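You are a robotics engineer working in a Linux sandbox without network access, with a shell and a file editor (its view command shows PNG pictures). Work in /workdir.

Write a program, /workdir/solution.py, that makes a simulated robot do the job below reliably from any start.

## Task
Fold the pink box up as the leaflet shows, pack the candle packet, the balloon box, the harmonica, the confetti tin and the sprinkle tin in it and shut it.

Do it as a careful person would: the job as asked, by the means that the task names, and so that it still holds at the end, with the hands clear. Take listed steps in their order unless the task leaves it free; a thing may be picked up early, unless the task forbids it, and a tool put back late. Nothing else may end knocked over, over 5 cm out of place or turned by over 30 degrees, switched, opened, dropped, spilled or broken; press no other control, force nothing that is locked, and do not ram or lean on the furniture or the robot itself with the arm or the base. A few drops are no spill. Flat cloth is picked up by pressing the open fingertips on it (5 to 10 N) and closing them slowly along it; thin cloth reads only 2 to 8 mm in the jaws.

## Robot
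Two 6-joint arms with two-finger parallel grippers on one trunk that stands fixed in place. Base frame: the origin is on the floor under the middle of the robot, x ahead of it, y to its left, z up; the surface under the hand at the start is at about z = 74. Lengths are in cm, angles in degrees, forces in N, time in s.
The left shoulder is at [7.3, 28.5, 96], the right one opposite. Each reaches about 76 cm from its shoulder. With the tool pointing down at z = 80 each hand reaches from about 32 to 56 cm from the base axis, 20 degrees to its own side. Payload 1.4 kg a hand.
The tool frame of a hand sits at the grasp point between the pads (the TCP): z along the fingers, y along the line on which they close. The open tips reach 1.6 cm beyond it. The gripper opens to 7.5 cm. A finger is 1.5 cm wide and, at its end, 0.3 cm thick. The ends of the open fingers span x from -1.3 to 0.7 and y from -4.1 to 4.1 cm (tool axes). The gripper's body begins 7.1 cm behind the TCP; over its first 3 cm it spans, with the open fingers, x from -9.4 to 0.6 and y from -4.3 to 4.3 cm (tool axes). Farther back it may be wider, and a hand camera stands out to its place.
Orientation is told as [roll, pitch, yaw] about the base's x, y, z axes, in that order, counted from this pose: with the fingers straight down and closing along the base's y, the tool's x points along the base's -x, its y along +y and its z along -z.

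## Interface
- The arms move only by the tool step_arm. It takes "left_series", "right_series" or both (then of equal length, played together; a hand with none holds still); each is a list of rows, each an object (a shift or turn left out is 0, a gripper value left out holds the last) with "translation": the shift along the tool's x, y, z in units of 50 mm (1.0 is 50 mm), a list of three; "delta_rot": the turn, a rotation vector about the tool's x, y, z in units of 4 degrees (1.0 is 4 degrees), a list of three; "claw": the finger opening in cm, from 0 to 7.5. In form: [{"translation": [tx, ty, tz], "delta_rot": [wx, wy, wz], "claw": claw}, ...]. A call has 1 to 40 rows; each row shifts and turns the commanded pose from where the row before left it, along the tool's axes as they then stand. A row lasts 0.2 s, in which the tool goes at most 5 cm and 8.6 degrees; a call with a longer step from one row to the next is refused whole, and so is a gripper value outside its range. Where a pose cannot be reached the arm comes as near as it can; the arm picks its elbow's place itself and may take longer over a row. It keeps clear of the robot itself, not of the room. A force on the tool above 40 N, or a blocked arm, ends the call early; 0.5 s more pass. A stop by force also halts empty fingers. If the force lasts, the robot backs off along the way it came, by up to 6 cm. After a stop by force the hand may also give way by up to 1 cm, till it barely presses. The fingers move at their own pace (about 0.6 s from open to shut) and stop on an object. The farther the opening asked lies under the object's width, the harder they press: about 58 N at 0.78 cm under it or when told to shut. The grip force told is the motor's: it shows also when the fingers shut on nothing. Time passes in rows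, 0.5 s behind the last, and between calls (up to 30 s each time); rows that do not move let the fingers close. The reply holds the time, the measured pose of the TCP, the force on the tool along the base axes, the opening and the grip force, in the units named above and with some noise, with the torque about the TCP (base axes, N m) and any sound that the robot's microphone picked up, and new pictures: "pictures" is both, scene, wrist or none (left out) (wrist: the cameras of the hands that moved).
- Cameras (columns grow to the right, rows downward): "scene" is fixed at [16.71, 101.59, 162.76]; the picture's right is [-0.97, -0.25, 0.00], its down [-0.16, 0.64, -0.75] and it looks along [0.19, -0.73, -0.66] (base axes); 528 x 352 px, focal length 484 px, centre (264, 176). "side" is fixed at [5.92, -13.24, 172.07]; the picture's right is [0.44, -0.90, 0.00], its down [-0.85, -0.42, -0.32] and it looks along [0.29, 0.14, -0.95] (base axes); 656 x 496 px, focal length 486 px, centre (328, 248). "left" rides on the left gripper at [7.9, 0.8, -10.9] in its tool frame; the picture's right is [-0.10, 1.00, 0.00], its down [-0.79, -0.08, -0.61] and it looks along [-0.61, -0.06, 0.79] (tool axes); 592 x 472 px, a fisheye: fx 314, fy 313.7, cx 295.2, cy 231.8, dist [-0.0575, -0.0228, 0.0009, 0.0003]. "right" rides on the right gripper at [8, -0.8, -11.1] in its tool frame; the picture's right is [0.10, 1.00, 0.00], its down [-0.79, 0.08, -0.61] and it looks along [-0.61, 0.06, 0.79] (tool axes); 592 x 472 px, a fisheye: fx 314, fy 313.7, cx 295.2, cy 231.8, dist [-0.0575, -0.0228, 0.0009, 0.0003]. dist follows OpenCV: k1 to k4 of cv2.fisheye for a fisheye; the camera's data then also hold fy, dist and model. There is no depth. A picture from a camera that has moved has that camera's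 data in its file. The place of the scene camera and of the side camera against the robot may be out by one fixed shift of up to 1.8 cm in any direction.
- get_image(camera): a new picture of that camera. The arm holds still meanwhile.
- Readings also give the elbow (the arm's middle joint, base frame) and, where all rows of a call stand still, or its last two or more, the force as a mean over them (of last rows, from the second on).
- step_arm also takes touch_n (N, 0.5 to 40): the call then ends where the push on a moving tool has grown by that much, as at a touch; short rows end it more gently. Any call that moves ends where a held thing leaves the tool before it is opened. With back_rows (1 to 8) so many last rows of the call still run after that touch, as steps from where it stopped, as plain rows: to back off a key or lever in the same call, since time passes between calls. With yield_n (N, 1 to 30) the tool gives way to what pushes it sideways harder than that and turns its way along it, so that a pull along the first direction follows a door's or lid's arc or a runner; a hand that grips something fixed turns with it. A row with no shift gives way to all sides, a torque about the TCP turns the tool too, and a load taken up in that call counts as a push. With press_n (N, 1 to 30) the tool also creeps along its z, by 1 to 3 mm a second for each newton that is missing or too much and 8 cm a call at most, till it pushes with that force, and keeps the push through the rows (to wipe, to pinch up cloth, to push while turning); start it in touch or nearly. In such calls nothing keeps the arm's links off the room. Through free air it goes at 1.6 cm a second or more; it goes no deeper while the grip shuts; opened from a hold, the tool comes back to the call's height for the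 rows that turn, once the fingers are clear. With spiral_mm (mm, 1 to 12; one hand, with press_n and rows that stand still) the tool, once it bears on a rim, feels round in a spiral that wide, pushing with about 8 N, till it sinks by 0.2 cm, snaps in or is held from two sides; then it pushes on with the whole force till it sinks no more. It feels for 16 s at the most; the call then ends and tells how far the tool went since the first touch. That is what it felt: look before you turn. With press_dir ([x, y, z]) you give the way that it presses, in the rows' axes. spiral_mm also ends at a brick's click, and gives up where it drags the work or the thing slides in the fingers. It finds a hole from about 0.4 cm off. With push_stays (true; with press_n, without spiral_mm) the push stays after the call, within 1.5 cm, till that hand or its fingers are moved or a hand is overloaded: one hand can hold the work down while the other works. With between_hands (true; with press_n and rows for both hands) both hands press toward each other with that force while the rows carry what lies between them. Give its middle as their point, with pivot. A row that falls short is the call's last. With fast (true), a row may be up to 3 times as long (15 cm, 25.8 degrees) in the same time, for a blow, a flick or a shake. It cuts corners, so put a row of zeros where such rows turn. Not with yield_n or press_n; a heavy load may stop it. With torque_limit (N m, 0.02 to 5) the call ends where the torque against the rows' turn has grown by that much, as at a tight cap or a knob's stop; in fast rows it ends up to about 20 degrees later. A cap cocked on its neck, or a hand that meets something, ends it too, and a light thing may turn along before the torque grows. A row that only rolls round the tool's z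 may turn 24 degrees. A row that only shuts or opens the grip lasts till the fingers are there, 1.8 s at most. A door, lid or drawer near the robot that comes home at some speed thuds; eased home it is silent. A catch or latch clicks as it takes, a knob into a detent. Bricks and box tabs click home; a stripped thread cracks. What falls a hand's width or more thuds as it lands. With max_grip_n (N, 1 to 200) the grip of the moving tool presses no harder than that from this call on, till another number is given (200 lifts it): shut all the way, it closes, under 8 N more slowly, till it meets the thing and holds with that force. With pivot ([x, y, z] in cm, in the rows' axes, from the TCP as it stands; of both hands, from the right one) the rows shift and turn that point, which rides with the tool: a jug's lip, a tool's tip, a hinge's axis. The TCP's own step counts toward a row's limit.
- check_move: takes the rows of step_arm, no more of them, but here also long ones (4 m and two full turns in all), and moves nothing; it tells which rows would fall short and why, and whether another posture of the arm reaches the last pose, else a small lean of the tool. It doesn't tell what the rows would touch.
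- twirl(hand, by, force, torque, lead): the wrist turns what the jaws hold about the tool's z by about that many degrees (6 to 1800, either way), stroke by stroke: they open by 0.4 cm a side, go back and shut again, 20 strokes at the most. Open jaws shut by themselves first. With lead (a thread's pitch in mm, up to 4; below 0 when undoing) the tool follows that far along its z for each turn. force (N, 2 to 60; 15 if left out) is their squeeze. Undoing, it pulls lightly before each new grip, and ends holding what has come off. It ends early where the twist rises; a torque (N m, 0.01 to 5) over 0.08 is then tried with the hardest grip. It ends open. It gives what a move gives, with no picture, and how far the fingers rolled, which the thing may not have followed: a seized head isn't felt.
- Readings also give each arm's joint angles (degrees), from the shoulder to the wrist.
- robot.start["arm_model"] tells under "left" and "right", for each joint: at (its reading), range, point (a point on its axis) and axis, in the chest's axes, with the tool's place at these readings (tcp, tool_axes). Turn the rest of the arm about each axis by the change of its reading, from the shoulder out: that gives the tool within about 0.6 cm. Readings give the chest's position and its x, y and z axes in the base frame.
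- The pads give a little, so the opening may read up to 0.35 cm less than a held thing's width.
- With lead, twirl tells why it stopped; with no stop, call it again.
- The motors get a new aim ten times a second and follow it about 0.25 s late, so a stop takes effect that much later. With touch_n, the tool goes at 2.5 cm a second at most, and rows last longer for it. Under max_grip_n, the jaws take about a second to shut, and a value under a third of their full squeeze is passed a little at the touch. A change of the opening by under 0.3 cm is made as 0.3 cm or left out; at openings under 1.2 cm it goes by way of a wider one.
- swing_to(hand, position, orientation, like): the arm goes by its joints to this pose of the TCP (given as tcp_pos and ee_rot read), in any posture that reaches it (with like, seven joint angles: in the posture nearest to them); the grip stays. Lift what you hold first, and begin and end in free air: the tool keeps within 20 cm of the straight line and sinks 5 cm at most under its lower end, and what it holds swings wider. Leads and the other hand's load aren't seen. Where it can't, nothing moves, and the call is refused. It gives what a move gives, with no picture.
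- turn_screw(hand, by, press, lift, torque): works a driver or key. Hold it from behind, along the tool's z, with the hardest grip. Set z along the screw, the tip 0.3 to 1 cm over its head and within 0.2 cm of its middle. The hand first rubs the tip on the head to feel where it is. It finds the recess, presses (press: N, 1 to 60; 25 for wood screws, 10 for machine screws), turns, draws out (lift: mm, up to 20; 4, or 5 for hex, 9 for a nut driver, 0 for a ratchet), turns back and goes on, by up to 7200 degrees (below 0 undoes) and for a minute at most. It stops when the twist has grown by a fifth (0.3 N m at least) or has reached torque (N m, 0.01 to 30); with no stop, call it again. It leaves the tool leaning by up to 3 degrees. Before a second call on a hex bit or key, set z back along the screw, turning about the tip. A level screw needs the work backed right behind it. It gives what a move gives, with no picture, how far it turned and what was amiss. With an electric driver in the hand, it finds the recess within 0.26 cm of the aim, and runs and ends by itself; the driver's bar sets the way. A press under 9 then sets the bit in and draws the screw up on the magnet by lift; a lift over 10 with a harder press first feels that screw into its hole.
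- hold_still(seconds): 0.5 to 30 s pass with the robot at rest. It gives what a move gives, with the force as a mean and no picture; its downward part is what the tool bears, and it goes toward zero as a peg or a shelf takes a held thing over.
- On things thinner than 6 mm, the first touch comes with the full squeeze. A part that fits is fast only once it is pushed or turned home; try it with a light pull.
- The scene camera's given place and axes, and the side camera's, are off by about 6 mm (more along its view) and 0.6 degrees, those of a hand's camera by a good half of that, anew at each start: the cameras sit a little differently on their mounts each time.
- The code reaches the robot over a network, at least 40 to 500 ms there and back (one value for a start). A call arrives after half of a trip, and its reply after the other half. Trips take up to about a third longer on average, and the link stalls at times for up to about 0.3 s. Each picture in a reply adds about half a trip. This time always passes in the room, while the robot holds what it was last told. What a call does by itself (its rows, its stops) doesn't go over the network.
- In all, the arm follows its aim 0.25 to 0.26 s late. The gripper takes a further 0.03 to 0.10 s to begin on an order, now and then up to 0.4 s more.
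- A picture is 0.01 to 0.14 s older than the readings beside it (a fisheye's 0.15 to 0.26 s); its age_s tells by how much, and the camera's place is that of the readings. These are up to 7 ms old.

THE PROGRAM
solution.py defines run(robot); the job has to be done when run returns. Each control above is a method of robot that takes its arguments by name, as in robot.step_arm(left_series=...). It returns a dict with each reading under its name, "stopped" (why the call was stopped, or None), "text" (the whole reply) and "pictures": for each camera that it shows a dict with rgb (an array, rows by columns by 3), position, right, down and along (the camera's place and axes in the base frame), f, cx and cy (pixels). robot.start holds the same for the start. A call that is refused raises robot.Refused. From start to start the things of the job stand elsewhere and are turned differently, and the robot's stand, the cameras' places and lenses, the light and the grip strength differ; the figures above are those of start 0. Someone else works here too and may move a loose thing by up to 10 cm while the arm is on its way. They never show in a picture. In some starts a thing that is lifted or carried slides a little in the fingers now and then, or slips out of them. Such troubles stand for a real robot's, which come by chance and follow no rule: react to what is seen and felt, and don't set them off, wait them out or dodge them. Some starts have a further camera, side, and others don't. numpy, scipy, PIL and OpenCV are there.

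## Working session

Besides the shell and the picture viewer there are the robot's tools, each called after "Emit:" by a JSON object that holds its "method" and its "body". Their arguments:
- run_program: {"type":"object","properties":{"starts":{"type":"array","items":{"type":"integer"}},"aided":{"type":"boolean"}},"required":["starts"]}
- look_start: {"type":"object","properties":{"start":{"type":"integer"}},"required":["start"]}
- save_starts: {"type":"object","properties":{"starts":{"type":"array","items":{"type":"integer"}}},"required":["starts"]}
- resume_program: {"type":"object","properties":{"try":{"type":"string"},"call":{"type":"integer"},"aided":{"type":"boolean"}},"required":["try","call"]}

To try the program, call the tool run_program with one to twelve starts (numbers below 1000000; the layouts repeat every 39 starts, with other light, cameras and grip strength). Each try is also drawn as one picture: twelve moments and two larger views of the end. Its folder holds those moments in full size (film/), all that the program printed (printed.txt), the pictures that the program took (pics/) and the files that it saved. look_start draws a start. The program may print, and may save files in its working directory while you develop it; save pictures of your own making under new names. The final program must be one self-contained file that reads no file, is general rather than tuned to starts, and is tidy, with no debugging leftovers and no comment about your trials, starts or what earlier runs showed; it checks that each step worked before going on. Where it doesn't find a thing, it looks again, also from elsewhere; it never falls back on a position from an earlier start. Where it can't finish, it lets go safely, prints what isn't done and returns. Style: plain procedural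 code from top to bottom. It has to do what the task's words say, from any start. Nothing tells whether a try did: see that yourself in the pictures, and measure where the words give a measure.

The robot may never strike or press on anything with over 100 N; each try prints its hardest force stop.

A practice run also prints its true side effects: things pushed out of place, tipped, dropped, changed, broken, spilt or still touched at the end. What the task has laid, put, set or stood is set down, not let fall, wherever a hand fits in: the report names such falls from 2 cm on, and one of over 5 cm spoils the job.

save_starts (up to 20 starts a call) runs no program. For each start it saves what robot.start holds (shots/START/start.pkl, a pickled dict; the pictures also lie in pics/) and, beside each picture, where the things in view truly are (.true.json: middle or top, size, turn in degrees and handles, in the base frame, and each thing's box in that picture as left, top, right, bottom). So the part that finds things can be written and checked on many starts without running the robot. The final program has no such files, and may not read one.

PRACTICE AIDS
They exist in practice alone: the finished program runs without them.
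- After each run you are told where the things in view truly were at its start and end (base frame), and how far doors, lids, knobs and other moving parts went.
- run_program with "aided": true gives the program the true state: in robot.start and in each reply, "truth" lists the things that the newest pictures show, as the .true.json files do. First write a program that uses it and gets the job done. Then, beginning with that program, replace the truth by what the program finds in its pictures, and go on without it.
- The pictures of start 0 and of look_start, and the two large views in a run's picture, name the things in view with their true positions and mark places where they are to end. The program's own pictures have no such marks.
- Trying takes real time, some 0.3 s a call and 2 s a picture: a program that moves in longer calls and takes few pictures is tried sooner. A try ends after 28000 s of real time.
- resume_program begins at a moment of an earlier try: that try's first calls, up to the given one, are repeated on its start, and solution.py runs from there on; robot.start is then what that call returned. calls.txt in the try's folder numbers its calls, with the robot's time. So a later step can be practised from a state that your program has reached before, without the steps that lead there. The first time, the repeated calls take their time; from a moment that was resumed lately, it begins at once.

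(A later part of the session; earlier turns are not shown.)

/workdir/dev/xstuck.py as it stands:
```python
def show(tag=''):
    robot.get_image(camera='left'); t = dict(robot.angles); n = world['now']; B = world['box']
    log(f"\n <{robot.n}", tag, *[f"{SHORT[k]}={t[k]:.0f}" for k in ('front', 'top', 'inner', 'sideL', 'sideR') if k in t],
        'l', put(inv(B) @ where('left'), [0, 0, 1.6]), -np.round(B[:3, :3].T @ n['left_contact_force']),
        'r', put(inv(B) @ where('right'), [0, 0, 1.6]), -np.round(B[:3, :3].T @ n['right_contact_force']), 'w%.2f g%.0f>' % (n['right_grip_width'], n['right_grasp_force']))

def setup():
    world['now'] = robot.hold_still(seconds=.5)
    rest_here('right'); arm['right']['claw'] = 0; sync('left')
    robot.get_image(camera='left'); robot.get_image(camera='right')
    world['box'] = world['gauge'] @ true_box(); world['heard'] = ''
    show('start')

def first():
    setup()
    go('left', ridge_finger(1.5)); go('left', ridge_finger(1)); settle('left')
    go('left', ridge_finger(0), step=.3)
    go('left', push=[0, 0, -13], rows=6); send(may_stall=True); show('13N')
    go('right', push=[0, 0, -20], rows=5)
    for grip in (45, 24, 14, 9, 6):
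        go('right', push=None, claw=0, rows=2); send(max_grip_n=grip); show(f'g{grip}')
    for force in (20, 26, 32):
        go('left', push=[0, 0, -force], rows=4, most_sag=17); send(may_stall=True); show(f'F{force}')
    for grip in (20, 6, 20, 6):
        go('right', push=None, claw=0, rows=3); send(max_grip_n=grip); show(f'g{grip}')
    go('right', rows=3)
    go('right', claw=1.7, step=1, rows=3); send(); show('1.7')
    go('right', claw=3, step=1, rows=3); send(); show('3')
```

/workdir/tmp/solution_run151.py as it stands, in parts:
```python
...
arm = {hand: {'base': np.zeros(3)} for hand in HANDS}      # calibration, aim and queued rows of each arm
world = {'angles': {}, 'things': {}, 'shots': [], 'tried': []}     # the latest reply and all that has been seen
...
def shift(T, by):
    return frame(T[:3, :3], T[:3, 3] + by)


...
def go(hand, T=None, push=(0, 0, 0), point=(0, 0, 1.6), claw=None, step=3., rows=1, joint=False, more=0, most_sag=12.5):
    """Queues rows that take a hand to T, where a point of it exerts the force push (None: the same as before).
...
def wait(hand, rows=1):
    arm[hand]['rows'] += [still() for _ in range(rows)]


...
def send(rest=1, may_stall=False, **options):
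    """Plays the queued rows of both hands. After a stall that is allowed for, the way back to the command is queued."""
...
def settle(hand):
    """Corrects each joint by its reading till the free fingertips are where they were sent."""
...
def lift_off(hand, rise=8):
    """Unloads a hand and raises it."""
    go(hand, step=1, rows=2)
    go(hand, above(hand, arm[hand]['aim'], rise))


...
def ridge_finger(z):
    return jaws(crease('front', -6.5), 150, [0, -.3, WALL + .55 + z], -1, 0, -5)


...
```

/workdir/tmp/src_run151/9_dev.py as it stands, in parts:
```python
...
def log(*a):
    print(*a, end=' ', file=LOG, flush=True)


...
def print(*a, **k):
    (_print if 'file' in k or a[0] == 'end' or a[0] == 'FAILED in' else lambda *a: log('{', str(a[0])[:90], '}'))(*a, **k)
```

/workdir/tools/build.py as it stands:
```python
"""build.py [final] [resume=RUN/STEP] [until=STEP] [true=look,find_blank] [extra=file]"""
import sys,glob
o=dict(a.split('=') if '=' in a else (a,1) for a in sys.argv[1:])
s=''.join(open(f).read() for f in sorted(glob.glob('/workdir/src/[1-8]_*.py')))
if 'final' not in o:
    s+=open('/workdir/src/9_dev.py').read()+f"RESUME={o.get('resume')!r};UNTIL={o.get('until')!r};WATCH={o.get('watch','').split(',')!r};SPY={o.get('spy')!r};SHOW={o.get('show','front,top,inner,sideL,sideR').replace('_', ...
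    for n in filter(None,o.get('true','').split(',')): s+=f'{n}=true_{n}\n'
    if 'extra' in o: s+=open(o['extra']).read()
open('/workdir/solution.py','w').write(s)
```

```bash
cd /workdir && python - <<'E'
import pickle, glob
def load(p):
    out=[]
    with open(p,'rb') as f:
        while True:
            try: out.append(pickle.load(f))
            except EOFError: return out
for r in ('152_start516',):
    L=load(f'runs/{r}/log.pkl')
    print(r,len(L)); print([type(v) for v in L[5]])
    for x in L:
        k=[v for v in x if isinstance(v,dict)]
        if k and any(isinstance(v,str) and v=='step_arm' for v in x):
            a=k[0]; n=k[1] if len(k)>1 else {}
            idx=[v for v in x if isinstance(v,int)]
            if idx and 280<=idx[0]<=305: print(idx[0], {q:(len(v) if 'series' in q else v) for q,v in a.items()}, [row.get('claw') for row in a.get('right_series',[])], n.get('right_grip_width'), n.get('right_grasp_force'), n.get('heard'), n.get('stopped'))
E
sed -n 8,32p src/9_dev.py; sed -n '/^def still/,/^def /p' src/1_arm.py; sed -n '/^def rows_between/,/^def /p' src/1_arm.py
```

```text
152_start516 369
[<class 'str'>, <class 'int'>, <class 'str'>, <class 'dict'>, <class 'dict'>]
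281 {'right_series': 9} [2.8, 2.4, 2.05, 1.7, 1.45, 1.2, 1.05, 0.9, None] 1.19 0.2 None stopped in row 9 (right hand): the held thing left the tool; the commanded pose is now the measured one
282 {'right_series': 5} [None, None, None, 0.9, None] 0.94 7.0 None stopped in row 2 (right hand): the held thing left the tool; the commanded pose is now the measured one
283 {'right_series': 8} [None, None, None, None, None, 0.9, None, None] 0.94 6.0 None None
285 {'right_series': 5, 'max_grip_n': 45} [0.0, None, None, None, None] 0.88 41.9 None None
287 {'left_series': 7} [] 0.88 42.8 None None
289 {'left_series': 2} [] 0.88 42.4 None None
291 {'left_series': 2} [] 0.88 42.1 None None
293 {'left_series': 13} [] 0.88 41.8 None None
295 {'right_series': 10, 'max_grip_n': 45} [None, None, None, None, None, None, None, 0.0, 0.0, None] 0.88 42.6 None None
297 {'right_series': 3, 'max_grip_n': 24} [0.0, 0.0, None] 0.88 41.9 None None
299 {'right_series': 3, 'max_grip_n': 14} [0.0, 0.0, None] 0.88 42.6 None None
301 {'right_series': 3, 'max_grip_n': 9} [0.0, 0.0, None] 0.88 42.5 None None
303 {'right_series': 3, 'max_grip_n': 6} [0.0, 0.0, None] 0.88 42.0 None None
305 {'right_series': 17, 'max_grip_n': 200} [None, None, None, None, None, None, 0.5666666666666667, 1.1333333333333333, 1.7, 2.86, 4.02, 5.18, 6.34, 7.5, None, None, None] 7.49 0.1 click, click None
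        'flap': 'lid flap', 'wingL': 'left lid wing', 'wingR': 'right lid wing'}
SHORT = {n: n.replace('front ear', 'fe').replace('back ear', 'be').replace('side', 's').replace('wing', 'w').replace('front', 'fr').replace('inner', 'in') for n in NAME}


class Rec:
    def __init__(s, r):
        s.angles = {}; s.r, s.start, s.Refused, s.n, s.f, s.truth = r, r.start, r.Refused, 0, open('log.pkl', 'wb'), r.start.get('truth')

    def note(s, *what):
        pickle.dump(what, s.f); s.f.flush()

    def __getattr__(s, name):
        def call(**k):
            rep = getattr(s.r, name)(**k); s.n += 1
            s.truth = rep.get('truth') or s.truth
            s.angles.update(true_angles())
            s.note('call', s.n, name, k, {a: b for a, b in rep.items() if a != 'pictures'})
            if rep.get('heard'): log(f"<{rep['heard']}>")
            if rep.get('stopped'): log(f"<STOP {s.n} {rep['stopped'][:70]}>")
            return rep
        return call


def log(*a):
    print(*a, end=' ', file=LOG, flush=True)
def still():
    return {'translation': [0., 0., 0.], 'delta_rot': [0., 0., 0.]}


def rest_here(hand):
def rows_between(A, B, least=1):
    distance, angle = gap(A, B)
    count = max(least, int(max(distance / 4.9, angle / 8.4)) + 1)
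    way = [blend(A, B, s, (0, 0, 0)) for s in np.linspace(0, 1, count + 1)]
    return [row_between(a, b) for a, b in zip(way, way[1:])]


def row_pose(row):
```

```bash
cd /workdir && python - <<'E'
s=open('dev/xstuck.py').read()
head=s[:s.index('def first():')]
open('dev/xstuck2.py','w').write(head+'''def first():
    setup()
    go('left', ridge_finger(1.5)); go('left', ridge_finger(1)); settle('left')
    go('left', ridge_finger(0), step=.3)
    go('left', push=[0, 0, -13], rows=6); send(may_stall=True); show('13N')
    go('right', push=[0, 0, -20], rows=5); go('right', push=None, claw=0, rows=2); send(max_grip_n=45)
    go('right', rows=3)
    go('right', claw=1.7, step=1, rows=3); go('right', claw=7.5, step=1, rows=5); wait('right', 2)
    send(max_grip_n=200); show('open')
    lift_off('right', 5.2)
    go('right', shift(arm['right']['aim'], world['box'][:3, :3] @ [0, -9, .5])); send(); show('right gone')
    for force in (18, 24, 30, 34):
        if 'click' in world['heard']:
            break
        go('left', push=[0, 0, -force], rows=4, most_sag=17); send(may_stall=True); show(f'F{force} sag {np.round(arm["left"]["sag"], 1)}')
    lift_off('left', 4); send(); show('lifted')
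''')
E
python tools/build.py resume=152_start516/286_catch_tabs until=first extra=dev/xstuck2.py && echo built
```

```text
built
```

```bash
cd /workdir && cp tmp/solution_run151.py solution.py && for d in runs/151_start5*; do cmp solution.py $d/solution.py && echo "same as $d"; done; python -m py_compile solution.py && echo compiles; grep -n "truth\|pickle\|open(" solution.py
```

```text
same as runs/151_start512
same as runs/151_start513
same as runs/151_start514
same as runs/151_start515
same as runs/151_start516
same as runs/151_start517
same as runs/151_start518
same as runs/151_start519
same as runs/151_start520
same as runs/151_start521
same as runs/151_start522
same as runs/151_start523
compiles
```

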